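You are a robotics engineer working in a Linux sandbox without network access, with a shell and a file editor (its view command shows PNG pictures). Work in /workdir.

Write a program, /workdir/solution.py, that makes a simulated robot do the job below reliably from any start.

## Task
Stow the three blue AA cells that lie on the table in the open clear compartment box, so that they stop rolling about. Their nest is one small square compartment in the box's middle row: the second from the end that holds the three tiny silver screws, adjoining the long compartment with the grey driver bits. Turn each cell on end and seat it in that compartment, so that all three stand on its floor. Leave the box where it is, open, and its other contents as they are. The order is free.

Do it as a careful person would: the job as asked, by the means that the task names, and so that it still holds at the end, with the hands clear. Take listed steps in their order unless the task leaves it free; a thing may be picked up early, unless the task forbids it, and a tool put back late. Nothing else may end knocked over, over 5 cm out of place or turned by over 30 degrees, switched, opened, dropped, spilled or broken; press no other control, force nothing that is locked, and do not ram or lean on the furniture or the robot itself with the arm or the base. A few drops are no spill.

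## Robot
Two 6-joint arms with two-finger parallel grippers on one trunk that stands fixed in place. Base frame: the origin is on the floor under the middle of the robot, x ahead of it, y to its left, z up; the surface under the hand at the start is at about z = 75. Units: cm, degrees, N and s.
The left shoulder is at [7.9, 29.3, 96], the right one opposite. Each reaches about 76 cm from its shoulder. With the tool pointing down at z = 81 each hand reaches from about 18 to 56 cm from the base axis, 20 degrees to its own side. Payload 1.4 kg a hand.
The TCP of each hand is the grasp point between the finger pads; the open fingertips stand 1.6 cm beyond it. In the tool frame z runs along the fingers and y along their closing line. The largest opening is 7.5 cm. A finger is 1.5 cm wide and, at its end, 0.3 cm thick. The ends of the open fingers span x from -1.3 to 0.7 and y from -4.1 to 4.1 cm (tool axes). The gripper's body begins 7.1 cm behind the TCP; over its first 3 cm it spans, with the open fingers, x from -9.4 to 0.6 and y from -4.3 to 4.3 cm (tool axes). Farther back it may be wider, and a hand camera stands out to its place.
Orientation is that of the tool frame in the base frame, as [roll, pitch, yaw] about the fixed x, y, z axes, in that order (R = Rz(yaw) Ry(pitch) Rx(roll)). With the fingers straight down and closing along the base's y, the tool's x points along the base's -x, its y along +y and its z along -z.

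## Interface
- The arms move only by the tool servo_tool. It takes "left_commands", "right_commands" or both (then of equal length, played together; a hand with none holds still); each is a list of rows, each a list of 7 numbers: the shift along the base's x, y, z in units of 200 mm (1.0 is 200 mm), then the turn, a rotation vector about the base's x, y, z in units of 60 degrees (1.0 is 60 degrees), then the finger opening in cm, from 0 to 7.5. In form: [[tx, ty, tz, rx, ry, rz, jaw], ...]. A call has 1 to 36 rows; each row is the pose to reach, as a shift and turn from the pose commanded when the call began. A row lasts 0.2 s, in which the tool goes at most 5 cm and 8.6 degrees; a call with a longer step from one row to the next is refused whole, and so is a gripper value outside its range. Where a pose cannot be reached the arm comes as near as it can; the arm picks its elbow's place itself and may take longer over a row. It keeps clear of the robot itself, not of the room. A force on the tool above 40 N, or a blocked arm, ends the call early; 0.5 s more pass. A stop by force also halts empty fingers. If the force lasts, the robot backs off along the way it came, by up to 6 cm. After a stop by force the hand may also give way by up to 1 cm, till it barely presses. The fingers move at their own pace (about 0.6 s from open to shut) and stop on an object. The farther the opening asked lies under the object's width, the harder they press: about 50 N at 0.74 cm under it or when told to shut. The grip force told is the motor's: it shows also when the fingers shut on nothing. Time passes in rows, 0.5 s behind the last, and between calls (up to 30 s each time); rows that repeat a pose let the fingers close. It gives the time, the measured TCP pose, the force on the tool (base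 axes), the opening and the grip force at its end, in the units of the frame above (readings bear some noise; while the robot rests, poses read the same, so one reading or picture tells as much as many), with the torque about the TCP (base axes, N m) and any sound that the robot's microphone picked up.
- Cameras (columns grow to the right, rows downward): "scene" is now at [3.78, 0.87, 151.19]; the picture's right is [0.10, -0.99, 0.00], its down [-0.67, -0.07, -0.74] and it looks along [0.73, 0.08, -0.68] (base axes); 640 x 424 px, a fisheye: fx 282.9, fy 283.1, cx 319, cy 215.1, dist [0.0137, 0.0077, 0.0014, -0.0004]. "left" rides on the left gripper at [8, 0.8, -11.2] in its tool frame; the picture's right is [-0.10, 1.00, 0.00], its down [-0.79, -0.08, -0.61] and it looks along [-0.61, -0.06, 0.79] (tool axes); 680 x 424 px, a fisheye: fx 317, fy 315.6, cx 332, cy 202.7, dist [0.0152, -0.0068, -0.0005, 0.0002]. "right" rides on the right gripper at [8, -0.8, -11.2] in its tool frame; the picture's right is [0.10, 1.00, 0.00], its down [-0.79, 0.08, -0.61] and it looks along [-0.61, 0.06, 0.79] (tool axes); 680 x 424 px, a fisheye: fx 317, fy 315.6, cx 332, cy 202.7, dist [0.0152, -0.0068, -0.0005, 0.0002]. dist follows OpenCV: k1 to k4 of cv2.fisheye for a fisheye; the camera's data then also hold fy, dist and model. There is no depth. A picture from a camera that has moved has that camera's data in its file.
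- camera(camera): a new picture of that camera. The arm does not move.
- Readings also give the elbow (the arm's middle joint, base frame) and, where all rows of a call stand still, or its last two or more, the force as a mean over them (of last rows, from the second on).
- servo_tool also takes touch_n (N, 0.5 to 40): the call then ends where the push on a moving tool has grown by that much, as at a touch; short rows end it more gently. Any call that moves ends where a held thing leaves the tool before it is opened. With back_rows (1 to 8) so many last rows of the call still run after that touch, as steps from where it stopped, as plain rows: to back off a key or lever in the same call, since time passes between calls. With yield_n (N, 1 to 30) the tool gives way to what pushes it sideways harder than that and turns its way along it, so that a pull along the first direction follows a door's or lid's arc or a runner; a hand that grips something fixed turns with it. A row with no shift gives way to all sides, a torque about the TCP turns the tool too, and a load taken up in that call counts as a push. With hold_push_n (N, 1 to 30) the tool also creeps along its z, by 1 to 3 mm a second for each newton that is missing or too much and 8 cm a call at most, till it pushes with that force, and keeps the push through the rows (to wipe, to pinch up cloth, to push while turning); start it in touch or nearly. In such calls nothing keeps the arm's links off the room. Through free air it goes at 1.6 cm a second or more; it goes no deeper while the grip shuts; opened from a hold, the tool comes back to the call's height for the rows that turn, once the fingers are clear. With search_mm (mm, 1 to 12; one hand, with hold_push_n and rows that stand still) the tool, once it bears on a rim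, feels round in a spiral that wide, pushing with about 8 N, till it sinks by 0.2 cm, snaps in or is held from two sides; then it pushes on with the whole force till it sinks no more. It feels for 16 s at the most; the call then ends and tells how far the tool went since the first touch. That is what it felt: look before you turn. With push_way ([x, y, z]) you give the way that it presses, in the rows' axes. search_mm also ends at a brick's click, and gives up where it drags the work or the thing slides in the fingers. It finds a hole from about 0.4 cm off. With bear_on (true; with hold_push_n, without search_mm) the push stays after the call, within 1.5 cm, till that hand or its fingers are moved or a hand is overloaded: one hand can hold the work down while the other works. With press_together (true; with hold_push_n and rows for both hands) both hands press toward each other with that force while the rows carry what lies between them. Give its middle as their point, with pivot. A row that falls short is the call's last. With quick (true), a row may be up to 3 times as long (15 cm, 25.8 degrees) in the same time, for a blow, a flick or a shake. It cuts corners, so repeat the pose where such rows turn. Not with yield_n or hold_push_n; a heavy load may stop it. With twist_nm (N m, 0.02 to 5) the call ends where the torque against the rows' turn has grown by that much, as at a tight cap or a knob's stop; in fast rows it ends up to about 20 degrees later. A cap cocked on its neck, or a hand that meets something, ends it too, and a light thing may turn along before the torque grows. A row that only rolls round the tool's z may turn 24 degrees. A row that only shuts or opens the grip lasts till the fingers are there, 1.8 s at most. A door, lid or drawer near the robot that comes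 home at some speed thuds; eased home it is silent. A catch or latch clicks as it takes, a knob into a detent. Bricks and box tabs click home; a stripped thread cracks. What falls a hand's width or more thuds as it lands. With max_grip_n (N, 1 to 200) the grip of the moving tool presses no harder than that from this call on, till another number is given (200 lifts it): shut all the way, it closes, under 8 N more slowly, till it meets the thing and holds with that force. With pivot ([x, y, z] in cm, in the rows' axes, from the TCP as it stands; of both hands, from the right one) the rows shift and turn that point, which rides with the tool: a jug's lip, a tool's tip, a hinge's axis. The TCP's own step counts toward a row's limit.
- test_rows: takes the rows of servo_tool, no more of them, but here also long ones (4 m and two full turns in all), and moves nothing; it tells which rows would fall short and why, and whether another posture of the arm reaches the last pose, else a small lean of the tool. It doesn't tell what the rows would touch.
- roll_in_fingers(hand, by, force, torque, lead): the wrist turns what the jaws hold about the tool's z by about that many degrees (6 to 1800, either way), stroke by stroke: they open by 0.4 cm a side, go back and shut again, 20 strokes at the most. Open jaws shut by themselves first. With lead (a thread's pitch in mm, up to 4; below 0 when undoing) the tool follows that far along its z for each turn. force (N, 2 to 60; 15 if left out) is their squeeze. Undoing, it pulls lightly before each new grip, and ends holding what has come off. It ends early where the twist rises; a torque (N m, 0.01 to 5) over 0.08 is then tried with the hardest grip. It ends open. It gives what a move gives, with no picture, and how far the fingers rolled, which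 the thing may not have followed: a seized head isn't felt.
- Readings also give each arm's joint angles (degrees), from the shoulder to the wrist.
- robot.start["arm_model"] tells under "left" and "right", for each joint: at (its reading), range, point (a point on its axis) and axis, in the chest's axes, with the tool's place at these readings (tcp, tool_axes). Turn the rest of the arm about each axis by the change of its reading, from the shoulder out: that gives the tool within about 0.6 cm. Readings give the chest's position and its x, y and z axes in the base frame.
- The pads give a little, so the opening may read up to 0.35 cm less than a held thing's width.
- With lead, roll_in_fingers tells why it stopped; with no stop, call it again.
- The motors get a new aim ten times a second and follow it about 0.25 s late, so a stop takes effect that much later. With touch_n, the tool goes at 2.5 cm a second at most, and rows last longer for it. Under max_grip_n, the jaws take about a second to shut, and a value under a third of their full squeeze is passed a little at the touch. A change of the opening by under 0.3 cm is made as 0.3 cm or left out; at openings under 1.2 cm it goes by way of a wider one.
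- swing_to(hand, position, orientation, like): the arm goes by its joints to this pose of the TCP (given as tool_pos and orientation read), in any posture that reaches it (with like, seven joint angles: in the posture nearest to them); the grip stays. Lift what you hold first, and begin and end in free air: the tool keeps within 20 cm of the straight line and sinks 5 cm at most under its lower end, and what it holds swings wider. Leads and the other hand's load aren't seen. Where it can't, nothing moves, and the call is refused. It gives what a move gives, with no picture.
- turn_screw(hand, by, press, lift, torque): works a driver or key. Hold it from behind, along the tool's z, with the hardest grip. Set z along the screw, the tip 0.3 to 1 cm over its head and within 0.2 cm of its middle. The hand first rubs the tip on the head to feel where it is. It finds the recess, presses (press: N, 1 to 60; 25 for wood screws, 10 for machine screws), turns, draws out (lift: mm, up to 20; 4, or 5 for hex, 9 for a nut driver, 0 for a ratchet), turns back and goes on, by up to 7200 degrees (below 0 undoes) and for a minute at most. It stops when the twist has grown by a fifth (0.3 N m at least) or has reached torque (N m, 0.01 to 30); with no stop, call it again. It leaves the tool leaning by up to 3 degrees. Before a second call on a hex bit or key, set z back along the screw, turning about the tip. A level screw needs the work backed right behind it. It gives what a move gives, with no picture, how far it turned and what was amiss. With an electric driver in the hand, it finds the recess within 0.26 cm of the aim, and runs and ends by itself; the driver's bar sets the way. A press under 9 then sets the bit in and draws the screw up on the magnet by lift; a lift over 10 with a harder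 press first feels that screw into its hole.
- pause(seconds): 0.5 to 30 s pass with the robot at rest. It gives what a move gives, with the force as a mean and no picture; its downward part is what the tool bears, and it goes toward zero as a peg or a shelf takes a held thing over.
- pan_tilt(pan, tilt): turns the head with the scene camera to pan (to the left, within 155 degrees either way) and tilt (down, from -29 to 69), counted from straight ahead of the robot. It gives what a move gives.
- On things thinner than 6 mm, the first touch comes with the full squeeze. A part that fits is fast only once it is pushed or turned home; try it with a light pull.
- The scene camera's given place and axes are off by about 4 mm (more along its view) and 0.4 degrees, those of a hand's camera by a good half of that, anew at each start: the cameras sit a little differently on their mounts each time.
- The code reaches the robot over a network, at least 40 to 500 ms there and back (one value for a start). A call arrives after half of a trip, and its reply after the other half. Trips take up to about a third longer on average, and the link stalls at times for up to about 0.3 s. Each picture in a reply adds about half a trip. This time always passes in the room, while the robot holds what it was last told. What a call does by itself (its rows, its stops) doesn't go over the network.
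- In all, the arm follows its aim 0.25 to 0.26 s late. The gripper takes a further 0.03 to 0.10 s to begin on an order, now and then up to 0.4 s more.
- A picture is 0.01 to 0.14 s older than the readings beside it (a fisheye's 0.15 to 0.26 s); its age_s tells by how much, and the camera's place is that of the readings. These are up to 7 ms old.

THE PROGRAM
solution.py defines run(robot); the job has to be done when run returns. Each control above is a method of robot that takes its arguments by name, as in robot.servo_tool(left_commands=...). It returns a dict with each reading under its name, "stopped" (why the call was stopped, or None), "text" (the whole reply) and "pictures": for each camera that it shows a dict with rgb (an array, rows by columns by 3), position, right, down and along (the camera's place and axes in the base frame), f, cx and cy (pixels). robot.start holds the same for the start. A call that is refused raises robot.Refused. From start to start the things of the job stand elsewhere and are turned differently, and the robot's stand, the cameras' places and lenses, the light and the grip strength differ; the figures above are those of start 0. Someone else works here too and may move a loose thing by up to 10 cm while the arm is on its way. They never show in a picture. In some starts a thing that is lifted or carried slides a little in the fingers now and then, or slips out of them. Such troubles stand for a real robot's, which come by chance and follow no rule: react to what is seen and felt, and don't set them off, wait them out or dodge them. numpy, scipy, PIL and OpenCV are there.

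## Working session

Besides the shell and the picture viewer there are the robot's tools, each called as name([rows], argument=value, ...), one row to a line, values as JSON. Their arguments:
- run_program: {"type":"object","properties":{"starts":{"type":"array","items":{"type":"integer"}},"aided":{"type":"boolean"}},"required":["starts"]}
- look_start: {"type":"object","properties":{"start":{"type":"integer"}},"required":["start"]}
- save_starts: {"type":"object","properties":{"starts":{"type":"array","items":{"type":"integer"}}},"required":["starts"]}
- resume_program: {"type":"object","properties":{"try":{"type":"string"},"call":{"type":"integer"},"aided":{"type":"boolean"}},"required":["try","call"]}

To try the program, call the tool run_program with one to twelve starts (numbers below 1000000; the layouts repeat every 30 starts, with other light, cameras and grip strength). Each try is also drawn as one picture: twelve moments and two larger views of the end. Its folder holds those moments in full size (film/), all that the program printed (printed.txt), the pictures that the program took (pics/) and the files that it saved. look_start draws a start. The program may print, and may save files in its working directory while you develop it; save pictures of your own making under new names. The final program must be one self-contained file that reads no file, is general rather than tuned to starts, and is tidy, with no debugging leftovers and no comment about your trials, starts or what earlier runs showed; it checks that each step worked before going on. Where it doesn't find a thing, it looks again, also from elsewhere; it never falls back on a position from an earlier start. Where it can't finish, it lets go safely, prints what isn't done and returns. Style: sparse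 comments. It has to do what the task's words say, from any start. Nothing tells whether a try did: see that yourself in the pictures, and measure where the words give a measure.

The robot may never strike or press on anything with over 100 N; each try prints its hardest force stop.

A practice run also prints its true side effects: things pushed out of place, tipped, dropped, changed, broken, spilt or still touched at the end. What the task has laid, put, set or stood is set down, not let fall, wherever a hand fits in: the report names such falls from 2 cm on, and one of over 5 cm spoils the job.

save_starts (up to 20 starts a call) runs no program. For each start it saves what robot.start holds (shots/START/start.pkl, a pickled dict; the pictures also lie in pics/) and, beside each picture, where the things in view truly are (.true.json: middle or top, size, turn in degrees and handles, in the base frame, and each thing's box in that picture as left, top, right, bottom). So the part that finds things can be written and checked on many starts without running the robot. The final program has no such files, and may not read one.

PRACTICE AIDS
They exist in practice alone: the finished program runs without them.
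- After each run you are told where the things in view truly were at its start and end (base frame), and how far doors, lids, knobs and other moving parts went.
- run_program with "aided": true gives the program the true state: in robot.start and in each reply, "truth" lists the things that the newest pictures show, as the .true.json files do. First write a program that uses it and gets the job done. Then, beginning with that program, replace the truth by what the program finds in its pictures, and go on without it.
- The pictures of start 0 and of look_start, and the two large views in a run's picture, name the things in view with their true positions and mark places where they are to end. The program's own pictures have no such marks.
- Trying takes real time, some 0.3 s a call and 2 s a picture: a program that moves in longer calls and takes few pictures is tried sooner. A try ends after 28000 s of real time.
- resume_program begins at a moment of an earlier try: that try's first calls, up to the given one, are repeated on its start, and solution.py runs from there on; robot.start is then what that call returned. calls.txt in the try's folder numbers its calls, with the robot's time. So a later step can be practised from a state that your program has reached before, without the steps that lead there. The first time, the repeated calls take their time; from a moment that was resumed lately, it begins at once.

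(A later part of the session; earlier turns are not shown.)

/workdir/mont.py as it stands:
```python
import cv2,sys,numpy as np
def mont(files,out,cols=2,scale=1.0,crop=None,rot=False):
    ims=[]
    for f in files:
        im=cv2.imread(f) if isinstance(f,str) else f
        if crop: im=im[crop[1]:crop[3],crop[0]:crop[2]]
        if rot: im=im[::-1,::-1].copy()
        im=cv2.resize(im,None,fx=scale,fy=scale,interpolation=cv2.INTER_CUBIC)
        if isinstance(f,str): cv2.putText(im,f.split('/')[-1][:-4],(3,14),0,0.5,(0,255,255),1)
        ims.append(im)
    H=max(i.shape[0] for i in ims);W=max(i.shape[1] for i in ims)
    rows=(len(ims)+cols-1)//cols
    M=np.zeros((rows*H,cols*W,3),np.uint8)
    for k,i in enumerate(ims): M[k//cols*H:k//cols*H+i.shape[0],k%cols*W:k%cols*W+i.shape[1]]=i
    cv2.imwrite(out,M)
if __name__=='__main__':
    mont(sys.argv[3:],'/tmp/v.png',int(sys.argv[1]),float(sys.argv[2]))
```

run_program(starts=[1,10,12], aided=true)

```text
start 1: the program ran to its end; ended at 271 s after 92 calls; force stops 0; side effects: none; picture: runs/007_start1/film.png
truly, at the start (base frame, cm): aa battery middle [49.3, 12.8, 75.7], turned 149.0 degrees; spare compartment top [47.9, -16.6, 75.2], turned 90.0 degrees; aa battery middle [49.3, -45.3, 75.7], turned 86.0 degrees; aa battery middle [31.5, 4.0, 75.7], turned -93.0 degrees; bit holder middle [40.9, -15.1, 75.6], turned 88.0 degrees; flat driver bit middle [42.1, -17.4, 75.5], turned -90.0 degrees; cross driver bit middle [42.1, -16.4, 75.5], turned -92.0 degrees; steel bolt middle [40.8, -9.3, 75.4], turned 96.0 degrees; steel bolt middle [40.5, -8.9, 75.4], turned -83.0 degrees; steel bolt middle [40.7, -7.8, 75.4], turned 94.0 degrees; brass bolt middle [41.1, -7.2, 75.4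], turned -88.0 degrees; steel bolt middle [40.8, -6.3, 75.4], turned 89.0 degrees; compartment box middle [46.8, -10.0, 76.9], turned 90.0 degrees; nylon wing screw middle [40.5, -4.9, 75.5], turned 90.0 degrees; nylon wing screw middle [40.7, -4.0, 75.5], turned -90.0 degrees; nylon wing screw middle [40.5, -3.1, 75.5], turned 90.0 degrees
truly, at the end (base frame, cm): aa battery middle [49.3, 12.8, 75.7], turned 149.0 degrees; spare compartment top [47.9, -16.6, 75.2], turned 90.0 degrees; aa battery middle [49.3, -45.3, 75.7], turned 86.0 degrees; aa battery middle [31.5, 4.0, 75.7], turned -93.0 degrees; flat driver bit middle [42.1, -17.4, 75.5], turned -90.0 degrees; cross driver bit middle [42.1, -16.4, 75.5], turned -92.0 degrees; bit holder middle [40.9, -15.1, 75.6], turned 88.0 degrees; rudder middle [63.4, 50.7, 90.6], turned to 0.0 degrees (shut 0.0, open 25.0); elevator middle [64.1, 50.9, 84.2], turned to -0.0 degrees (shut 0.0, open 25.0); black screw middle [42.4, -10.7, 75.5], turned 83.0 degrees; servo lead hank middle [54.6, -20.2, 76.7], turned 90.0 degrees; steel bolt middle [40.8, -9.3, 75.4], turned 96.0 degrees; steel bolt middle [40.5, -8.9, 75.4], turned -83.0 degrees; steel bolt middle [40.7, -7.8, 75.4], turned 94.0 degrees; brass bolt middle [41.1, -7.2, 75.4], turned -88.0 degrees; compartment box middle [46.8, -10.0, 76.9], turned 90.0 degrees
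truly, parts that move: rudder turns from 0 (shut) to 25 (open) degrees: 0 at the start, 0 to 0 on the way, 0 at the end; elevator turns from 0 (shut) to 25 (open) degrees: -0 at the start, -0 to -0 on the way, -0 at the end
42] None []
 right 31 err [ 0.34 -0.54  0.27 -0.   -0.23 -0.35] None []
 right 31 err [-0.25  0.62 -0.72  0.62  0.07  0.09] None []
 right 24 err [-0.19 -0.45 -0.13  0.11 -0.3  -0.38] None []
 right 31 err [-0.1   0.52 -0.06  0.26 -0.28 -0.33] None []
 right 28 err [-0.17 -0.35 -0.17  0.1   0.07  0.34] None []
 right 36 err [ 0.22 -0.53  0.14 -0.3   0.38 -0.32] None []
 right 3 err [ 0.23 -0.49  0.11 -0.14  0.48 -0.22] None []
 right 29 err [-0.04  0.88 -0.58  0.21 -0.3   0.66] None []
 right 22 err [-0.36 -0.73  0.47 -0.32 -0.45  0.09] None []
 right 31 err [ 0.28  0.65 -0.42  0.33  0.49 -0.39] None []
 right 35 err [-0.37  0.31  0.01  0.2  -0.26  0.41] None []
 right 20 err [-0.46 -0.65  0.61 -0.46 -0.39 -0.53] None []
 right 16 err [ 0.32  0.6   0.04  0.14  0.15 -0.06] None []
 right 29 err [ 0.12 -0.46  0.45 -0.45  0.33 -0.58] None []
 right 36 err [ 0.37  0.15 -0.17 -0.31 -0.44  0.34] None []
 right 1 err [ 0.4   0.44 -0.27 -0.34 -0.17  0.58] None []
 left 32 err [-0.2  -0.83  0.41  0.27  0.15  0.47] None []
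 left 28 err [-0.02 -0.52  0.29  0.01 -0.27 -0.32] None []
 left 26 err [ 0.27  0.58  0.32 -0.3   0.35  0.21] None []
 left 27 err [ 0.14  0.64 -0.15 -0.4   0.32 -0.16] None []
 left 20 err [-0.17  0.54  0.42  0.13 -0.32 -0.14] None []
 left 30 err [-0.29  0.72 -0.27  0.23  0.19 -0.04] None []
 left 13 err [-0.2  -0.42  0.03  0.37 -0.58  0.62] None []
 left 36 err [ 0.14 -0.64  0.31 -0.19  0.16 -0.37] None []
 left 15 err [ 0.18 -0.94  0.6  -0.16  0.39 -0.33] None []
 left 20 err [-0.19 -0.04  0.16  0.05 -0.39  0.42] None []
 left 36 err [ 0.27  0.68 -0.06  0.07  0.35  0.39] None []
 left 3 err [ 0.13  0.86 -0.27  0.12  0.27  0.2 ] None []
 left 29 err [-0.29 -0.74  0.75 -0.51  0.08  0.11] None []
 left 12 err [ 0.28  0.8  -0.55  0.75 -0.28 -0.42] None []
 left 20 err [-0.08 -0.5   0.57 -0.46 -0.24  0.27] None []
 left 36 err [ 0.4   0.83 -0.64  0.58  0.51 -0.21] None []
 left 2 err [ 0.01  0.71 -0.44  0.44  0.1  -0.24] None []
 left 36 err [-0.26 -0.94  0.76 -0.43 -0.4   0.41] None []
 left 1 err [-0.24 -0.8   0.52 -0.29 -0.4   0.42] None []
 left 12 err [ 0.08 -0.82  0.49  0.22  0.26 -0.53] None []
 left 34 err [-0.2   0.68 -0.14  0.41 -0.4  -0.41] None []
 left 22 err [-0.35 -1.28  1.24 -0.99 -0.65 -0.57] None []
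 left 36 err [ 0.24  0.58 -0.1  -0.12  0.37  0.57] None []
 left 5 err [ 0.26  0.71 -0.18 -0.21  0.64  0.33] None []
 left 25 err [-0.36  0.7  -0.53  0.7  -0.39 -0.22] None []
 left 23 err [ 0.29  0.16 -0.31  0.03 -0.29  0.08] None []

start 10: the program ran to its end; ended at 307 s after 93 calls; force stops 0; side effects: none; picture: runs/007_start10/film.png
truly, at the start (base frame, cm): aa battery middle [37.2, 29.5, 75.7], turned -52.0 degrees; spare compartment top [43.0, -6.6, 75.2], turned 90.0 degrees; aa battery middle [28.3, -20.8, 75.7], turned 81.0 degrees; aa battery middle [44.3, 27.1, 75.7], turned 152.0 degrees; black screw middle [35.0, -2.2, 75.5], turned 44.0 degrees; bit holder middle [35.9, -5.1, 75.6], turned 88.0 degrees; cross driver bit middle [37.1, -6.4, 75.5], turned -92.0 degrees; flat driver bit middle [37.1, -7.4, 75.5], turned -90.0 degrees; steel bolt middle [35.8, 0.7, 75.4], turned 96.0 degrees; steel bolt middle [35.5, 1.1, 75.4], turned -83.0 degrees; black screw middle [37.4, -0.7, 75.5], turned 83.0 degrees; steel bolt middle [35.7, 2.2, 75.4], turned 94.0 degrees; brass bolt middle [36.1, 2.8, 75.4], turned -88.0 degrees; steel bolt middle [35.8, 3.7, 75.4], turned 89.0 degrees; nylon wing screw middle [35.5, 5.1, 75.5], turned 90.0 degrees; nylon wing screw middle [35.7, 6.0, 75.5], turned -90.0 degrees
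truly, at the end (base frame, cm): aa battery middle [37.2, 29.5, 75.7], turned -52.0 degrees; spare compartment top [43.0, -6.6, 75.2], turned 90.0 degrees; aa battery middle [28.3, -20.8, 75.7], turned 81.0 degrees; aa battery middle [44.3, 27.1, 75.7], turned 152.0 degrees; hex nut middle [34.6, 11.6, 75.4], turned 130.0 degrees; hex nut middle [36.2, 12.0, 75.4], turned 176.0 degrees; rudder middle [58.4, 60.7, 90.6], turned to 0.0 degrees (shut 0.0, open 25.0); hex nut middle [34.6, 9.9, 75.4], turned 107.0 degrees; hex nut middle [36.2, 10.3, 75.4], turned 153.0 degrees; elevator middle [59.1, 60.9, 84.2], turned to -0.0 degrees (shut 0.0, open 25.0); pliers middle [60.8, -41.7, 75.8], turned -118.0 degrees; nylon wing screw middle [35.7, 7.8, 75.5], turned -90.0 degrees; nylon wing screw middle [35.5, 6.9, 75.5], turned 90.0 degrees; flat driver bit middle [37.1, -7.4, 75.5], turned -90.0 degrees; nylon wing screw middle [35.7, 6.0, 75.5], turned -90.0 degrees; cross driver bit middle [37.1, -6.4, 75.5], turned -92.0 degrees
truly, parts that move: rudder turns from 0 (shut) to 25 (open) degrees: 0 at the start, 0 to 0 on the way, 0 at the end; elevator turns from 0 (shut) to 25 (open) degrees: -0 at the start, -0 to -0 on the way, -0 at the end
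.28] None []
 right 28 err [-0.23  0.46 -0.14  0.04  0.39  0.3 ] None []
 right 36 err [-0.12 -0.42  0.26  0.47 -0.34 -0.43] None []
 right 15 err [-0.19  0.48 -0.12 -0.17 -0.48  0.04] None []
 right 36 err [-0.13 -0.45  0.25  0.07  0.42  0.17] None []
 right 2 err [-0.06 -0.4   0.09  0.03  0.58  0.64] None []
 right 36 err [ 0.16  0.56 -0.34 -0.09  0.35 -0.3 ] None []
 right 2 err [ 0.19  0.62 -0.45 -0.02  0.6  -0.35] None []
 right 30 err [-0.3   0.59 -0.22  0.14 -0.4   0.13] None []
 right 32 err [ 0.2  -0.46  0.01 -0.11  0.63 -0.51] None []
 right 35 err [-0.13  0.52 -0.03  0.05 -0.36  0.06] None []
 right 11 err [-0.24  0.71 -0.58 -0.22 -0.48  0.28] None []
 right 18 err [ 0.13  0.54  0.82 -0.32  0.38 -0.53] None []
 right 32 err [ 0.15 -0.57  0.32 -0.24  0.42 -0.37] None []
 right 18 err [-0.13  0.98 -0.53  0.15 -0.43  0.1 ] None []
 right 26 err [ 0.43  0.59 -0.5  -0.09 -0.12  0.55] None []
 left 24 err [-0.19 -0.67  0.13  0.13  0.5   0.22] None []
 left 36 err [-0.3  -0.63  0.47 -0.29 -0.51 -0.23] None []
 left 6 err [-0.23 -0.94  0.9  -0.45 -0.51 -0.52] None []
 left 21 err [ 0.11 -0.3  -0.07  0.07  0.39  0.36] None []
 left 21 err [-0.18  0.57 -0.1   0.08 -0.27 -0.09] None []
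 left 26 err [ 0.23 -0.55 -0.01 -0.34  0.42  0.32] None []
 left 27 err [ 0.24 -0.32 -0.11 -0.38  0.38 -0.25] None []
 left 24 err [-0.19  0.68  0.42  0.3  -0.45 -0.15] None []
 left 29 err [-0.12  0.57 -0.36 -0.15  0.21  0.41] None []
 left 36 err [ 0.26 -0.37  0.04  0.04  0.58 -0.31] None []
 left 4 err [ 0.26 -0.48  0.25 -0.14  0.72 -0.41] None []
 left 36 err [-0.36  0.6  -0.26  0.18 -0.47  0.05] None []
 left 13 err [-0.19  0.7  -0.44  0.32 -0.52  0.19] None []
 left 36 err [ 0.28 -0.46  0.4   0.03  0.59 -0.03] None []
 left 11 err [ 0.15 -0.42  0.43 -0.01  0.33 -0.5 ] None []
 left 31 err [-0.13  0.7  -0.55  0.26 -0.18  0.39] None []
 left 26 err [-0.11 -0.57  0.54 -0.3   0.31  0.17] None []
 left 10 err [ 0.14  0.91 -0.69  0.68 -0.25 -0.47] None []
 left 33 err [ 0.12 -0.29  0.17 -0.12  0.41  0.05] None []
 left 36 err [-0.4   0.56 -0.56  0.67 -0.47 -0.34] None []
 left 11 err [-0.29  0.22 -0.29  0.35 -0.3  -0.2 ] None []
 left 36 err [-0.07 -0.65  0.6  -0.42 -0.1  -0.25] None []
 left 2 err [-0.28 -0.86  1.08 -0.93 -0.32 -0.51] None []
 left 35 err [ 0.21 -0.73  0.68  0.04  0.49  0.52] None []
 left 9 err [-0.2   0.65 -0.07  0.02 -0.37 -0.41] None []
 left 32 err [-0.34  0.47 -0.04 -0.01 -0.4  -0.28] None []
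 left 32 err [ 0.16  0.43  0.69 -0.42  0.28  0.35] None []

start 12: the program ran to its end; ended at 292 s after 92 calls; force stops 0; side effects: none; picture: runs/007_start12/film.png
truly, at the start (base frame, cm): aa battery middle [56.6, 15.7, 75.7], turned -168.0 degrees; spare compartment top [52.9, -11.6, 75.2], turned 90.0 degrees; aa battery middle [59.7, -34.1, 75.7], turned 112.0 degrees; aa battery middle [41.6, 14.3, 75.7], turned 95.0 degrees; bit holder middle [45.9, -10.1, 75.6], turned 88.0 degrees; flat driver bit middle [47.1, -12.4, 75.5], turned -90.0 degrees; cross driver bit middle [47.1, -11.4, 75.5], turned -92.0 degrees; steel bolt middle [45.8, -4.3, 75.4], turned 96.0 degrees; black screw middle [47.4, -5.7, 75.5], turned 83.0 degrees; steel bolt middle [45.5, -3.9, 75.4], turned -83.0 degrees; steel bolt middle [45.7, -2.8, 75.4], turned 94.0 degrees; brass bolt middle [46.1, -2.2, 75.4], turned -88.0 degrees; steel bolt middle [45.8, -1.3, 75.4], turned 89.0 degrees; nylon wing screw middle [45.5, 0.1, 75.5], turned 90.0 degrees; compartment box middle [51.8, -5.0, 76.9], turned 90.0 degrees; nylon wing screw middle [45.7, 1.0, 75.5], turned -90.0 degrees
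truly, at the end (base frame, cm): aa battery middle [56.6, 15.7, 75.7], turned -168.0 degrees; spare compartment top [52.9, -11.6, 75.2], turned 90.0 degrees; aa battery middle [59.7, -34.1, 75.7], turned 112.0 degrees; aa battery middle [41.6, 14.3, 75.7], turned 95.0 degrees; flat driver bit middle [47.1, -12.4, 75.5], turned -90.0 degrees; cross driver bit middle [47.1, -11.4, 75.5], turned -92.0 degrees; bit holder middle [45.9, -10.1, 75.6], turned 88.0 degrees
.25] None []
 right 13 err [ 0.15  0.5  -0.12 -0.49  0.33  0.36] None []
 right 36 err [-0.26 -0.94  0.84 -0.27 -0.62 -0.13] None []
 right 27 err [-0.16 -0.64 -0.11 -0.14 -0.02  0.51] None []
 right 36 err [ 0.25 -0.56  0.22 -0.38  0.33 -0.05] None []
 right 2 err [ 0.31 -0.57  0.33 -0.36  0.42 -0.32] None []
 right 31 err [-0.    0.64 -0.15  0.17 -0.02  0.29] None []
 right 28 err [-0.11 -1.25  1.39 -0.83 -0.43  0.43] None []
 right 36 err [ 0.25  0.88 -0.39  0.1   0.58 -0.49] None []
 right 26 err [ 0.35  0.65  0.05 -0.03 -0.06  0.55] None []
 right 17 err [-0.18 -0.71  0.3  -0.47  0.18 -0.38] None []
 right 19 err [ 0.24 -0.9   0.63 -0.3   0.51 -0.18] None []
 right 26 err [-0.16  0.64 -0.3   0.24 -0.21 -0.24] None []
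 right 34 err [ 0.29 -0.83  0.28  0.06  0.33  0.21] None []
 right 30 err [-0.16 -1.09  1.03 -0.72 -0.3  -0.27] None []
 right 31 err [ 0.76  0.27 -0.16 -0.3   0.18  0.78] None []
 left 36 err [-0.25 -0.86  1.01  0.18 -0.42 -0.2 ] None []
 left 4 err [-0.18 -0.83  0.75  0.03 -0.38 -0.09] None []
 left 25 err [ 0.29 -0.85  0.65 -0.39  0.57  0.46] None []
 left 29 err [ 0.17  0.53 -0.05 -0.09  0.36 -0.13] None []
 left 20 err [-0.25  0.39  0.51  0.1  -0.3  -0.09] None []
 left 30 err [-0.06  0.54 -0.01  0.08  0.52  0.28] None []
 left 14 err [-0.32 -0.54  0.4  -0.13 -0.6   0.3 ] None []
 left 36 err [ 0.14 -0.65  0.31 -0.    0.58 -0.27] None []
 left 15 err [ 0.17 -0.78  0.44 -0.16  0.51 -0.11] None []
 left 36 err [-0.28  0.73 -0.5   0.6  -0.39  0.26] None []
 left 1 err [-0.28  0.63 -0.3   0.43 -0.43  0.07] None []
 left 28 err [-0.07 -0.63  0.5  -0.34  0.5   0.44] None []
 left 11 err [ 0.24  0.94 -0.59  0.62  0.01 -0.19] None []
 left 21 err [ 0.28  0.61 -0.32  0.56 -0.04 -0.33] None []
 left 36 err [-0.38 -0.82  0.69 -0.31  0.24  0.28] None []
 left 4 err [-0.26 -0.9   0.73 -0.48  0.51  0.37] None []
 left 36 err [-0.28  0.94 -0.74  0.65 -0.46 -0.27] None []
 left 1 err [-0.28  0.9  -0.67  0.64 -0.46 -0.27] None []
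 left 22 err [-0.24 -0.77  0.39 -0.08 -0.55 -0.39] None []
 left 36 err [ 0.3   0.49  0.01 -0.5   0.59  0.31] None []
 left 3 err [ 0.28  0.94 -0.53 -0.22  0.33  0.4 ] None []
 left 26 err [-0.37  0.55 -0.12  0.34 -0.43 -0.33] None []
 left 30 err [ 0.34 -0.38 -0.02 -0.04  0.63 -0.27] None []
 left 27 err [-0.26 -0.79  0.38  0.36 -0.51 -0.33] None []
 left 34 err [ 0.26  0.94 -0.69  0.39  0.51  0.26] None []
 left 25 err [ 0.12  0.3  -0.12 -0.26  0.45  0.44] None []
 left 24 err [ 0.17  0.61 -0.47 -0.13 -0.28 -0.42] None []
```

```bash
cd /workdir; ls; cat solution.py; cat kin.py; cat vis0.py vis1.py vis2.py
```

```text
cal.py
kin.py
mont.py
pics
runs
shots
solution.py
start0
summ.py
t1.py
t2.py
t3.py
t4.py
vis0.py
vis1.py
vis2.py
import numpy as np, pickle, time
from scipy.spatial.transform import Rotation as Rot
def rot(v): return Rot.from_rotvec(v).as_matrix()
def ori(yaw=0,tilt=0):
    return (Rot.from_euler('z',yaw,degrees=True)*Rot.from_euler('y',180-tilt,degrees=True)).as_matrix()
J=[0,1,3,4,5,6]
class Kin:
    def __init__(s,st,h):
        m=st['arm_model'][h]; C=np.array(st['chest axes']).T; c=np.array(st['chest position'])
        s.at=np.array(m['at'])[J]; s.rng=np.array(m['range'])[J]
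        s.pt=np.array(m['point'])[J]@C.T+c; s.ax=np.array(m['axis'])[J]@C.T
        s.ax/=np.linalg.norm(s.ax,axis=1)[:,None]
        s.p=C@np.array(m['tcp'])+c; s.R=Rot.from_matrix(C@np.array(m['tool_axes']).T).as_matrix()
    def fk(s,q,full=False):
        R=np.eye(3);t=np.zeros(3);ax=[];pt=[]
        Rs=rot(s.ax*np.radians(q-s.at)[:,None])
        for i in range(6):
            ax.append(R@s.ax[i]);pt.append(R@s.pt[i]+t)
            t=t+R@(s.pt[i]-Rs[i]@s.pt[i]);R=R@Rs[i]
        if full: return R@s.p+t,R@s.R,np.array(ax),np.array(pt)
        return R@s.p+t,R@s.R
    def ik(s,p,R,q=None,margin=2):
        q=s.at.copy() if q is None else q.copy()
        for it in range(60):
            pp,RR,ax,pt=s.fk(q,True)
            e=np.r_[p-pp,20*Rot.from_matrix(R@RR.T).as_rotvec()]
            if np.linalg.norm(e)<0.01: break
            Jm=np.vstack([np.cross(ax,pp-pt).T,20*ax.T])
            dq=np.degrees(np.linalg.solve(Jm.T@Jm+0.5*np.eye(6),Jm.T@e))
            dq*=min(1,20/np.abs(dq).max())
            q=np.clip(q+dq,s.rng[:,0]+margin,s.rng[:,1]-margin)
        return q,np.linalg.norm(e)
def run(robot):
    st = robot.start
    tr = st['truth']
    things = tr['things'] if isinstance(tr,dict) else tr
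    G=np.array([t for t in things if t['name']=='spare compartment'][0]['top'])
    K={h:Kin(st,h) for h in ('left','right')}
    cmd={h:K[h].at.copy() for h in K}
    log=[];last=[st]
    def meas(r,h):
        q=np.array(r[h+'_joint angles'])[J];p,R,ax,pt=K[h].fk(q,True)
        Rm=Rot.from_euler('xyz', r[h+'_orientation'], degrees=True).as_matrix()
        A=np.vstack([np.cross(ax,p-pt).T*np.pi/180/0.006,ax.T/0.04,np.eye(6)/0.04])
        b=np.r_[(r[h+'_tool_pos']-p)/0.006,Rot.from_matrix(Rm@R.T).as_rotvec(degrees=True)/0.04,np.zeros(6)]
        return q+np.linalg.lstsq(A,b,rcond=None)[0]
    def path(h,qs,jaw=1.5,tag=''):
        p0,R0=K[h].fk(cmd[h]);rows=[]
        for q in qs:
            p,R=K[h].fk(q)
            rows.append([float(v) for v in (*((p-p0)/20),*(Rot.from_matrix(R@R0.T).as_rotvec(degrees=True)/60),jaw)])
        r=robot.servo_tool(**{h+'_commands':rows});cmd[h]=qs[-1].copy();last[0]=r
        qm=meas(r,h)
        print(tag,h,len(qs),'err',(qm-cmd[h]).round(2),r['stopped'],[l for l in r['text'].split('\n') if 'reach' in l])
        log.append((tag,h,cmd[h].copy(),qm,r['time_s']))
        return r
    def goq(h,q,hold=0,n=None,**k):
        d=q-cmd[h];n=n or int(np.abs(d).sum()/7)+1
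        qs=[cmd[h]+d*(i+1)/n for i in range(n)]+[q]*hold
        for i in range(0,len(qs),36): path(h,qs[i:i+36],**k)
    def go(h,p,R,**k):
        q,e=K[h].ik(np.array(p,float),R,cmd[h]);assert e<0.05
        goq(h,q,**k)

    rng=np.random.default_rng(1)
    B=G+[-1.2,6.55,0]
    HP=np.array([[0,0,1.6],[-9.4,4.3,-7.1],[-9.4,-4.3,-7.1],[10.5,0,-12],[8,0,-9],[-8,0,-19]])
    def low(h,q):
        p,R=K[h].fk(q);return (HP@R.T+p)[:,2].min()
    data=[]
    park={'left':[25,42,97],'right':[25,-42,97]}
    for h in park: go(h,park[h],ori())
    for h,sg in (('right',-1),('left',1)):
        n=0
        while n<20:
            P=B+[rng.uniform(-18,2),sg*rng.uniform(-3,24),0];P[2]=rng.uniform(83,93)
            az=np.degrees(np.arctan2(P[1]-30*sg,P[0]-6))
            R=ori(az+rng.uniform(-110,110),rng.uniform(-50,42))
            q,e=K[h].ik(P,R,None,margin=6)
            if e>0.05 or q[2]<35 or min(low(h,cmd[h]+(q-cmd[h])*t) for t in np.linspace(0,1,20))<81: continue
            cp=P+R@[8,0,-11.2];X=np.array([(x,y,78.7) for x in (-8,-3,2,7) for y in (-13,-8,-4,0,4,8,13)])+[B[0],B[1],0]-cp
            if cp[2]<89: continue
            X=X@R;a=X@[-.61,0,.79];dn=X@[-.79,0,-.61];an=np.degrees(np.arctan2(dn,a));sd=np.degrees(np.arctan2(X[:,1],np.hypot(a,dn)))
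            if ((an>-36)&(an<8)&(abs(sd)<48)).mean()<0.6: continue
            prev=cmd[h].copy();goq(h,q,hold=1);n+=1
            c=robot.camera(camera=h)
            data.append((h,c['pictures'][h],{k:v for k,v in last[0].items() if k not in('pictures','text')},prev,q))
        go(h,park[h],ori())
    pickle.dump(data, open('log.pkl','wb'))
import numpy as np, pickle
from scipy.spatial.transform import Rotation as Rot
def rot(v): return Rot.from_rotvec(v).as_matrix()
def ori(yaw=0,tilt=0):
    return (Rot.from_euler('z',yaw,degrees=True)*Rot.from_euler('y',180-tilt,degrees=True)).as_matrix()
J=[0,1,3,4,5,6]
class Kin:
    def __init__(s,st,h):
        m=st['arm_model'][h]; C=np.array(st['chest axes']).T; c=np.array(st['chest position'])
        s.at=np.array(m['at'])[J]; s.rng=np.array(m['range'])[J]
        s.pt=np.array(m['point'])[J]@C.T+c; s.ax=np.array(m['axis'])[J]@C.T
        s.ax/=np.linalg.norm(s.ax,axis=1)[:,None]
        s.p=C@np.array(m['tcp'])+c; s.R=Rot.from_matrix(C@np.array(m['tool_axes']).T).as_matrix()
    def fk(s,q,full=False):
        R=np.eye(3);t=np.zeros(3);ax=[];pt=[]
        Rs=rot(s.ax*np.radians(q-s.at)[:,None])
        for i in range(6):
            ax.append(R@s.ax[i]);pt.append(R@s.pt[i]+t)
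            t=t+R@(s.pt[i]-Rs[i]@s.pt[i]);R=R@Rs[i]
        if full: return R@s.p+t,R@s.R,np.array(ax),np.array(pt)
        return R@s.p+t,R@s.R
    def ik(s,p,R,q=None,margin=2):
        q=s.at.copy() if q is None else q.copy()
        for it in range(60):
            pp,RR,ax,pt=s.fk(q,True)
            e=np.r_[p-pp,20*Rot.from_matrix(R@RR.T).as_rotvec()]
            if np.linalg.norm(e)<0.01: break
            Jm=np.vstack([np.cross(ax,pp-pt).T,20*ax.T])
            dq=np.degrees(np.linalg.solve(Jm.T@Jm+0.5*np.eye(6),Jm.T@e))
            dq*=min(1,20/np.abs(dq).max())
            q=np.clip(q+dq,s.rng[:,0]+margin,s.rng[:,1]-margin)
        return q,np.linalg.norm(e)
if __name__=='__main__':
    st=pickle.load(open('shots/0/start.pkl','rb'))
    log=pickle.load(open('runs/003_start0/log.pkl','rb'))
    for h in ('left','right'):
        k=Kin(st,h)
        for r in log:
            if h+'_tool_pos' not in r: continue
            q=np.array(r[h+'_joint angles'])[J]
            p,R=k.fk(q)
            print(h,q,(p-r[h+'_tool_pos']).round(2),Rot.from_matrix(R@Rot.from_euler('xyz',r[h+'_orientation'],degrees=True).as_matrix().T).as_rotvec(degrees=True).round(2))
    print([ (k) for k in log[2].keys()])
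    k=Kin(st,'right')
    for tgt in ([52.9,-11.6,80.6],[52.9,-11.6,86],[52.9,-6.6,86],[42.9,-16.6,86]):
        print(tgt)
        for yaw in range(-90,136,15):
            line=''
            for tilt in range(-50,51,10):
                q,e=k.ik(np.array(tgt),ori(yaw,tilt))
                m=min((q-k.rng[:,0]).min(),(k.rng[:,1]-q).min())
                line+='%4d'%m if e<0.05 else '   .'
            print('%4d'%yaw,line)
import numpy as np, cv2, pickle
from kin import *
from mont import mont
class Cam:
    def __init__(s,pic):
        s.rgb=pic['rgb']; s.p=np.array(pic['position'],float)
        s.R=Rot.from_matrix(np.array([pic['right'],pic['down'],pic['along']]).T).as_matrix()
        s.f=np.array([pic['f'],pic['fy']]); s.c=np.array([pic['cx'],pic['cy']]); s.k=np.array(pic['dist'])
    def proj(s,P,p=None,R=None):
        X=(P-(s.p if p is None else p))@(s.R if R is None else R)
        r=np.hypot(X[...,0],X[...,1])+1e-9; t=np.arctan2(r,X[...,2]); t2=t*t
        td=t*(1+t2*(s.k[0]+t2*(s.k[1]+t2*(s.k[2]+t2*s.k[3]))))
        return X[...,:2]*(td/r)[...,None]*s.f+s.c
XS=[-8.92,-0.9,3.25,6.7,8.92]; YS=[-13.12,-8.75,-4.37,0,4.37,8.75,13.12]
def lines(z=78.9):
    L=[((x,YS[0],z),(x,YS[-1],z)) for x in XS]
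    L+=[((XS[0],y,z),(XS[-1] if abs(y)>13 else XS[-2],y,z)) for y in YS]
    return np.array(L)
def draw(c,B,p=None,R=None,s=2):
    im=cv2.resize(c.rgb[...,::-1],None,fx=s,fy=s,interpolation=cv2.INTER_CUBIC)
    for a,b in lines():
        uv=c.proj(np.linspace(a,b,40)+B,p,R)
        for u in uv: cv2.circle(im,tuple(int(v) for v in np.round((u+.5)*s-.5)),1,(0,0,255),-1)
    return im
if __name__=='__main__':
    l0=pickle.load(open('runs/004_start0/log.pkl','rb'));l2=pickle.load(open('runs/004_start2/log.pkl','rb'))
    mont([draw(Cam(l[i][1]),B,s=1.4) for l,B in((l0,[46.8,0,0]),(l2,[51.8,-5,0])) for i in (2,7,21)],'/tmp/v.png',2)
import numpy as np, cv2, pickle,time
from kin import *
from mont import mont
from vis0 import Cam
from scipy.ndimage import map_coordinates
def hess(rgb,sig=1.3):
    g=np.log(rgb.astype(np.float32).mean(2)+8)
    gs=cv2.GaussianBlur(g,(0,0),sig)
    H=np.dstack([cv2.Sobel(gs,-1,2,0,ksize=1),cv2.Sobel(gs,-1,1,1,ksize=1)/4,cv2.Sobel(gs,-1,0,2,ksize=1)])
    gray=cv2.GaussianBlur(rgb.astype(np.float32).mean(2),(0,0),1)
    ref=np.percentile(gray[:200,150:530],70)
    ok=cv2.erode((gray>0.5*ref).astype(np.uint8),np.ones((7,7),np.uint8))
    return H*ok[...,None]*sig**2,ok
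def model(XS,YS,z=78.9,zi=78.9,step=0.4):
    P=[];D=[];I=[]
    for i,x in enumerate(XS):
        for y in np.arange(YS[0]+.3,YS[-1],step): P.append((x,y,z if i in(0,len(XS)-1) else zi));D.append((0,1,0));I.append(i)
    for i,y in enumerate(YS):
        for x in np.arange(XS[0]+.3,XS[-1] if abs(y)>12 else XS[-2],step): P.append((x,y,z if abs(y)>12 else zi));D.append((1,0,0));I.append(len(XS)+i)
    return np.array(P),np.array(D,float),np.array(I)
def look(H,uv,n):
    h=cv2.remap(H,uv[...,0].astype(np.float32),uv[...,1].astype(np.float32),cv2.INTER_LINEAR)
    return -(h[...,0]*n[...,0]**2+2*h[...,1]*n[...,0]*n[...,1]+h[...,2]*n[...,1]**2)
def normals(c,P,D,p,R):
    uv=c.proj(P,p,R);t=c.proj(P+0.05*D,p,R)-uv;t/=np.linalg.norm(t,axis=1)[:,None]
    return uv,np.c_[-t[:,1],t[:,0]]
def jac(c,P,p,R):
    uv=c.proj(P,p,R);Jm=np.zeros((len(P),2,6))
    for i in range(3):
        e=np.eye(3)[i]
        Jm[:,:,i]=(c.proj(P,p+e*1e-3,R)-uv)/1e-3
        Jm[:,:,3+i]=(c.proj(P,p,rot(np.radians(e*1e-2))@R)-uv)/1e-2
    return Jm
def fit(c,P,D,p,R,rng=6,ret=False):
    H,ok=hess(c.rgb);H2,_=hess(c.rgb,2.0)
    uv,n=normals(c,P,D,p,R)
    v=(uv[:,0]>-20)&(uv[:,0]<700)&(uv[:,1]>-20)&(uv[:,1]<440)
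    Q=P[v][::2];uv=uv[v][::2];n=n[v][::2];Jm=jac(c,Q,p,R)[:,:,3:]
    a=np.arange(-rng,rng+.1,0.6);G=np.array(np.meshgrid(a,a,a)).reshape(3,-1).T@R.T
    sc=np.clip(look(H2,uv+np.einsum('pij,gj->gpi',Jm,G),n[None]),-0.01,0.03).sum(1)
    best=None
    cand=[]
    for k in np.argsort(-sc)[:200]:
        if all(np.abs(G[k]-G[j]).max()>1.3 for j in cand): cand.append(k)
        if len(cand)>=5:break
    for k in cand:
        pp,RR=p.copy(),rot(np.radians(G[k]))@R
        for w in (7,5,4,3,2,2):
            uv,n=normals(c,P,D,pp,RR)
            s=np.arange(-w,w+.01,0.25)
            r=look(H,uv[:,None]+s[None,:,None]*n[:,None],n[:,None])
            j=(r*np.exp(-.5*(s/w)**2)).argmax(1);pk=r[np.arange(len(j)),j];d=s[j]
            wt=np.clip(pk/0.03,0,1)*(pk>0.006)*(j>0)*(j<len(s)-1)
            A=np.einsum('pi,pij->pj',n,jac(c,P,pp,RR));x=np.zeros(6)
            pr=np.r_[[1/1.0]*3,[1/5]*3]*2
            x0=np.r_[p-pp,Rot.from_matrix(R@RR.T).as_rotvec(degrees=True)]
            for it in range(4):
                W=wt/(1+((d-A@x)/(0.3*w))**2)**2 if it else wt
                x=np.linalg.solve(A.T@(A*W[:,None])+np.diag(pr**2),A.T@(W*d)+pr**2*x0)
            pp=pp+x[:3];RR=rot(np.radians(x[3:]))@RR
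        uv,n=normals(c,P,D,pp,RR)
        S=np.clip(look(H,uv[None],n[None]),-0.01,0.04).sum()
        if best is None or S>best[0]: best=(S,pp,RR,d-A@x,W,A,n)
    return best
if __name__=='__main__':
    XS=np.array([-8.92,-0.9,3.25,6.7,8.92]); YS=np.array([-13.12,-8.75,-4.37,0,4.37,8.75,13.12]);z=78.9;zi=78.9
    data=[(e,np.array(B)) for f,B in(('004_start0',[46.8,0,0]),('004_start2',[51.8,-5,0])) for e in pickle.load(open(f'runs/{f}/log.pkl','rb'))[1:]]
    data=[d for i,d in enumerate(data) if i%31 in (0,1,2,3,4,5,6,7,8,9,12,13,20,21,22,23)]
    init={}
    for outer in range(4):
        P,D,I=model(XS,YS,z,zi);N=np.zeros((14,14));b=np.zeros(14);t=time.time()
        for k,(e,B) in enumerate(data):
            c=Cam(e[1]);p0,R0=init.get(k,(c.p,c.R))
            S,p,R,d,W,A,n=fit(c,P+B,D,p0,R0,6 if outer==0 else 0.6);init[k]=(p,R)
            JP=-A[:,:3];M=np.zeros((len(P),14))
            M[np.arange(len(P)),I]=np.where(I<5,JP[:,0],JP[:,1])
            out=np.isin(I,[0,4,5,11]);M[:,12]=JP[:,2]*out;M[:,13]=JP[:,2]*~out
            AW=A*W[:,None];K=np.linalg.solve(A.T@AW+1e-3*np.eye(6),AW.T@M);Mr=M-A@K
            N+=Mr.T@(Mr*W[:,None]);b+=Mr.T@(W*d)
            if outer==3: print(k,e[0],round(S,1),int(W.sum()),(p-c.p).round(2),Rot.from_matrix(R@c.R.T).as_rotvec(degrees=True).round(2),np.sqrt((W*d*d).sum()/W.sum()).round(2))
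        pri=np.ones(14)*10;pri[[0,5,11,12]]=1e8
        x=np.linalg.solve(N+np.diag(pri),b);XS+=x[:5];YS+=x[5:12];z+=x[12];zi+=x[13]
        print(XS.round(3),YS.round(3),round(z,3),round(zi,3),time.time()-t)
import numpy as np, cv2, pickle,time
from kin import *
from mont import mont
from vis0 import Cam
from vis1 import hess,model,look,normals,jac
XS=np.array([-8.92,-0.9,3.31,6.77,9.2]); YS=np.array([-13.12,-8.72,-4.36,0,4.36,8.72,13.12])
P0,D0,I0=model(XS,YS);P0=P0[I0!=4];D0=D0[I0!=4];I0=I0[I0!=4]
def fit(c,P,D,p,R,cov):
    H,ok=hess(c.rgb);H2,_=hess(c.rgb,2.0)
    uv,n=normals(c,P,D,p,R)
    v=(uv[:,0]>0)&(uv[:,0]<680)&(uv[:,1]>0)&(uv[:,1]<424)
    Q=P[v][::2];uv=uv[v][::2];n=n[v][::2]
    L=np.linalg.cholesky(cov);Jm=jac(c,Q,p,R)@L
    _,s,Vt=np.linalg.svd(np.einsum('pi,pij->pj',n,Jm)/np.sqrt(len(Q)),full_matrices=False)
    rng=np.random.default_rng(0)
    Z=rng.normal(size=(6000,6))*1.2
    def score(Z,Hs): return np.clip(look(Hs,uv+(Z@Jm.reshape(-1,6).T).reshape(len(Z),-1,2),n[None]),-0.01,0.03).sum(1)-0.02*(Z**2).sum(1)
    sc=score(Z,H2);k=np.argsort(-sc)[:200];Z=Z[k];sc=sc[k]
    for step,keep in ((2.5,200),(2,100),(1.5,60),(1.2,40),(1,30),(.7,30)):
        k=np.argsort(-sc)[:keep];Z=Z[k]
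        T=Z[:,None]+(rng.normal(size=(len(Z),30,6))*np.minimum(step/s/1.5,0.7))@Vt;T[:,0]=Z
        S=score(T.reshape(-1,6),H2).reshape(len(Z),-1);Z=T[np.arange(len(Z)),S.argmax(1)];sc=S.max(1)
    cand=[]
    for k in np.argsort(-sc):
        if all(np.linalg.norm(s*(Vt@(Z[k]-Z[j])))>2.5 for j in cand): cand.append(k)
    best=None;W0=np.linalg.inv(cov)*0.3
    for k in cand[:4]:
        x=L@Z[k];pp,RR=p+x[:3],rot(np.radians(x[3:]))@R
        for w in (5,4,3,2,2):
            uv,n=normals(c,P,D,pp,RR)
            s=np.arange(-w,w+.01,0.25)
            r=look(H,uv[:,None]+s[None,:,None]*n[:,None],n[:,None])
            j=(r*np.exp(-.5*(s/w)**2)).argmax(1);pk=r[np.arange(len(j)),j];d=s[j]
            wt=np.clip(pk/0.03,0,1)*(pk>0.006)*(j>0)*(j<len(s)-1)
            A=np.einsum('pi,pij->pj',n,jac(c,P,pp,RR));x=np.zeros(6)
            x0=np.r_[p-pp,Rot.from_matrix(R@RR.T).as_rotvec(degrees=True)]
            for it in range(4):
                W=wt/(1+((d-A@x)/(0.4*w))**2)**2 if it else wt
                N=A.T@(A*W[:,None]);x=np.linalg.solve(N+W0,A.T@(W*d)+W0@x0)
            pp=pp+x[:3];RR=rot(np.radians(x[3:]))@RR
        uv,n=normals(c,P,D,pp,RR)
        S=np.clip(look(H,uv[None],n[None]),-0.01,0.04).sum()
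        if best is None or S>best[0]: best=(S,pp,RR,N,d-A@x,W,A)
    return best
def prior(c,tp,sp=0.7,sr=3):
    r=c.p-tp;M=np.eye(6);M[:3,3:]=np.cross(np.eye(3),r).T*np.pi/180
    return M@np.diag([sp**2]*3+[sr**2]*3)@M.T
def draw(c,P,p,R,s=1.4):
    im=cv2.resize(c.rgb[...,::-1],None,fx=s,fy=s,interpolation=cv2.INTER_CUBIC)
    for u in c.proj(P,p,R): cv2.circle(im,tuple(int(v) for v in np.round((u+.5)*s-.5)),1,(0,0,255),-1)
    return im
if __name__=='__main__':
  np.set_printoptions(suppress=True,linewidth=170,precision=2);ims=[]
  for f,B,s in(('004_start0',[46.8,0,0],0),('004_start2',[51.8,-5,0],2)):
    log=pickle.load(open(f'runs/{f}/log.pkl','rb'));out=[]
    for i,e in enumerate(log):
        h=e[0]
        if h=='scene':continue
        tp=np.array(e[2][h+'_tool_pos']);t=time.time()
        c=Cam(e[1]);S,p,R,N,*_=fit(c,P0+B,D0,c.p,c.R,prior(c,tp))
        dR=R@c.R.T;dp=p+dR@(tp-c.p)-tp
        print(s,h,i,'%5.1f'%S,'tcp',dp,'rot',Rot.from_matrix(dR).as_rotvec(degrees=True),np.sqrt(np.diag(np.linalg.inv(N+1e-3*np.eye(6)))),round(time.time()-t,2))
        out.append((i,h,S,p,R,N))
        if i in(7,11,12): ims.append(draw(c,P0+B,p,R))
    pickle.dump(out,open(f'runs/{f}/fits.pkl','wb'))
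  mont(ims,'/tmp/v.png',2)
```

```bash
cd /workdir; cat cal.py; cat mont.py; ls runs; ls runs/007_start1 | head
```

```text
from vis1 import *
from scipy.optimize import least_squares
np.set_printoptions(suppress=True,linewidth=170,precision=2)
XS=np.array([-8.92,-0.9,3.31,6.77,9.2]); YS=np.array([-13.12,-8.72,-4.36,0,4.36,8.72,13.12])
P,D,I=model(XS,YS);P=P[I!=4];D=D[I!=4]
for f,B,s in(('004_start0',[46.8,0,0],0),('004_start2',[51.8,-5,0],2)):
    st=pickle.load(open(f'shots/{s}/start.pkl','rb'));log=pickle.load(open(f'runs/{f}/log.pkl','rb'))
    for h in ('right','left'):
        k=Kin(st,h);obs=[]
        for i,e in enumerate(log):
            if e[0]!=h: continue
            c=Cam(e[1]);S,p,R,d,W,A,n=fit(c,P+B,D,c.p,c.R)
            if S<6.5: continue
            q=np.array(e[2][h+'_joint angles'])[J]
            tp=np.array(e[2][h+'_tool_pos']);tR=Rot.from_euler('xyz',e[2][h+'_orientation'],degrees=True).as_matrix()
            dR=R@c.R.T;dp=p+dR@(tp-c.p)-tp
            obs.append((q,c.p,c.R,p,R,tp,tR))
            print(s,h,i,'%5.1f'%S,q,'tcp',dp,'rot',Rot.from_matrix(dR).as_rotvec(degrees=True),'tool',Rot.from_matrix(tR.T@dR@tR).as_rotvec(degrees=True), dp@tR)
        def res(x,sag):
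            r=[]
            for q,cp,cR,p,R,tp,tR in obs:
                _,_,ax,pt=k.fk(q,True)
                tau=np.einsum('ij,ij->i',np.cross(0.5*(pt[5]+tp)-pt,[0,0,-1]),ax)/40
                dq=np.radians(x[:6]+(x[12:18]*tau if sag else 0))
                dp=dq@np.cross(ax,cp-pt)+tR@x[6:9];dr=np.degrees(dq@ax)+tR@x[9:12]
                r+=list((cp+dp-p)/0.05)+list((dr-Rot.from_matrix(R@cR.T).as_rotvec(degrees=True))/0.15)
            return np.r_[r,x[:6]/3,x[6:9]/0.2,x[9:12]/(0.25 if sag<2 else 3),x[12:]/2]
        for sag in (0,1,2):
            o=least_squares(res,np.zeros(18),args=(sag,),loss='soft_l1');r=o.fun[:-18].reshape(-1,6)*np.r_[[.05]*3,[.15]*3]
            print(sag,o.x,'rms',np.sqrt((r**2).mean(0)))
        if h=='right': print(r)
import cv2,sys,numpy as np
def mont(files,out,cols=2,scale=1.0,crop=None,rot=False):
    ims=[]
    for f in files:
        im=cv2.imread(f) if isinstance(f,str) else f
        if crop: im=im[crop[1]:crop[3],crop[0]:crop[2]]
        if rot: im=im[::-1,::-1].copy()
        im=cv2.resize(im,None,fx=scale,fy=scale,interpolation=cv2.INTER_CUBIC)
        if isinstance(f,str): cv2.putText(im,f.split('/')[-1][:-4],(3,14),0,0.5,(0,255,255),1)
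        ims.append(im)
    H=max(i.shape[0] for i in ims);W=max(i.shape[1] for i in ims)
    rows=(len(ims)+cols-1)//cols
    M=np.zeros((rows*H,cols*W,3),np.uint8)
    for k,i in enumerate(ims): M[k//cols*H:k//cols*H+i.shape[0],k%cols*W:k%cols*W+i.shape[1]]=i
    cv2.imwrite(out,M)
if __name__=='__main__':
    mont(sys.argv[3:],'/tmp/v.png',int(sys.argv[1]),float(sys.argv[2]))
003_start0
004_start0
004_start2
005_start0
005_start2
005_start8
006_start10
006_start2
007_start1
007_start10
007_start12
calls.txt
film
film.png
log.pkl
pics
printed.txt
solution.py
```

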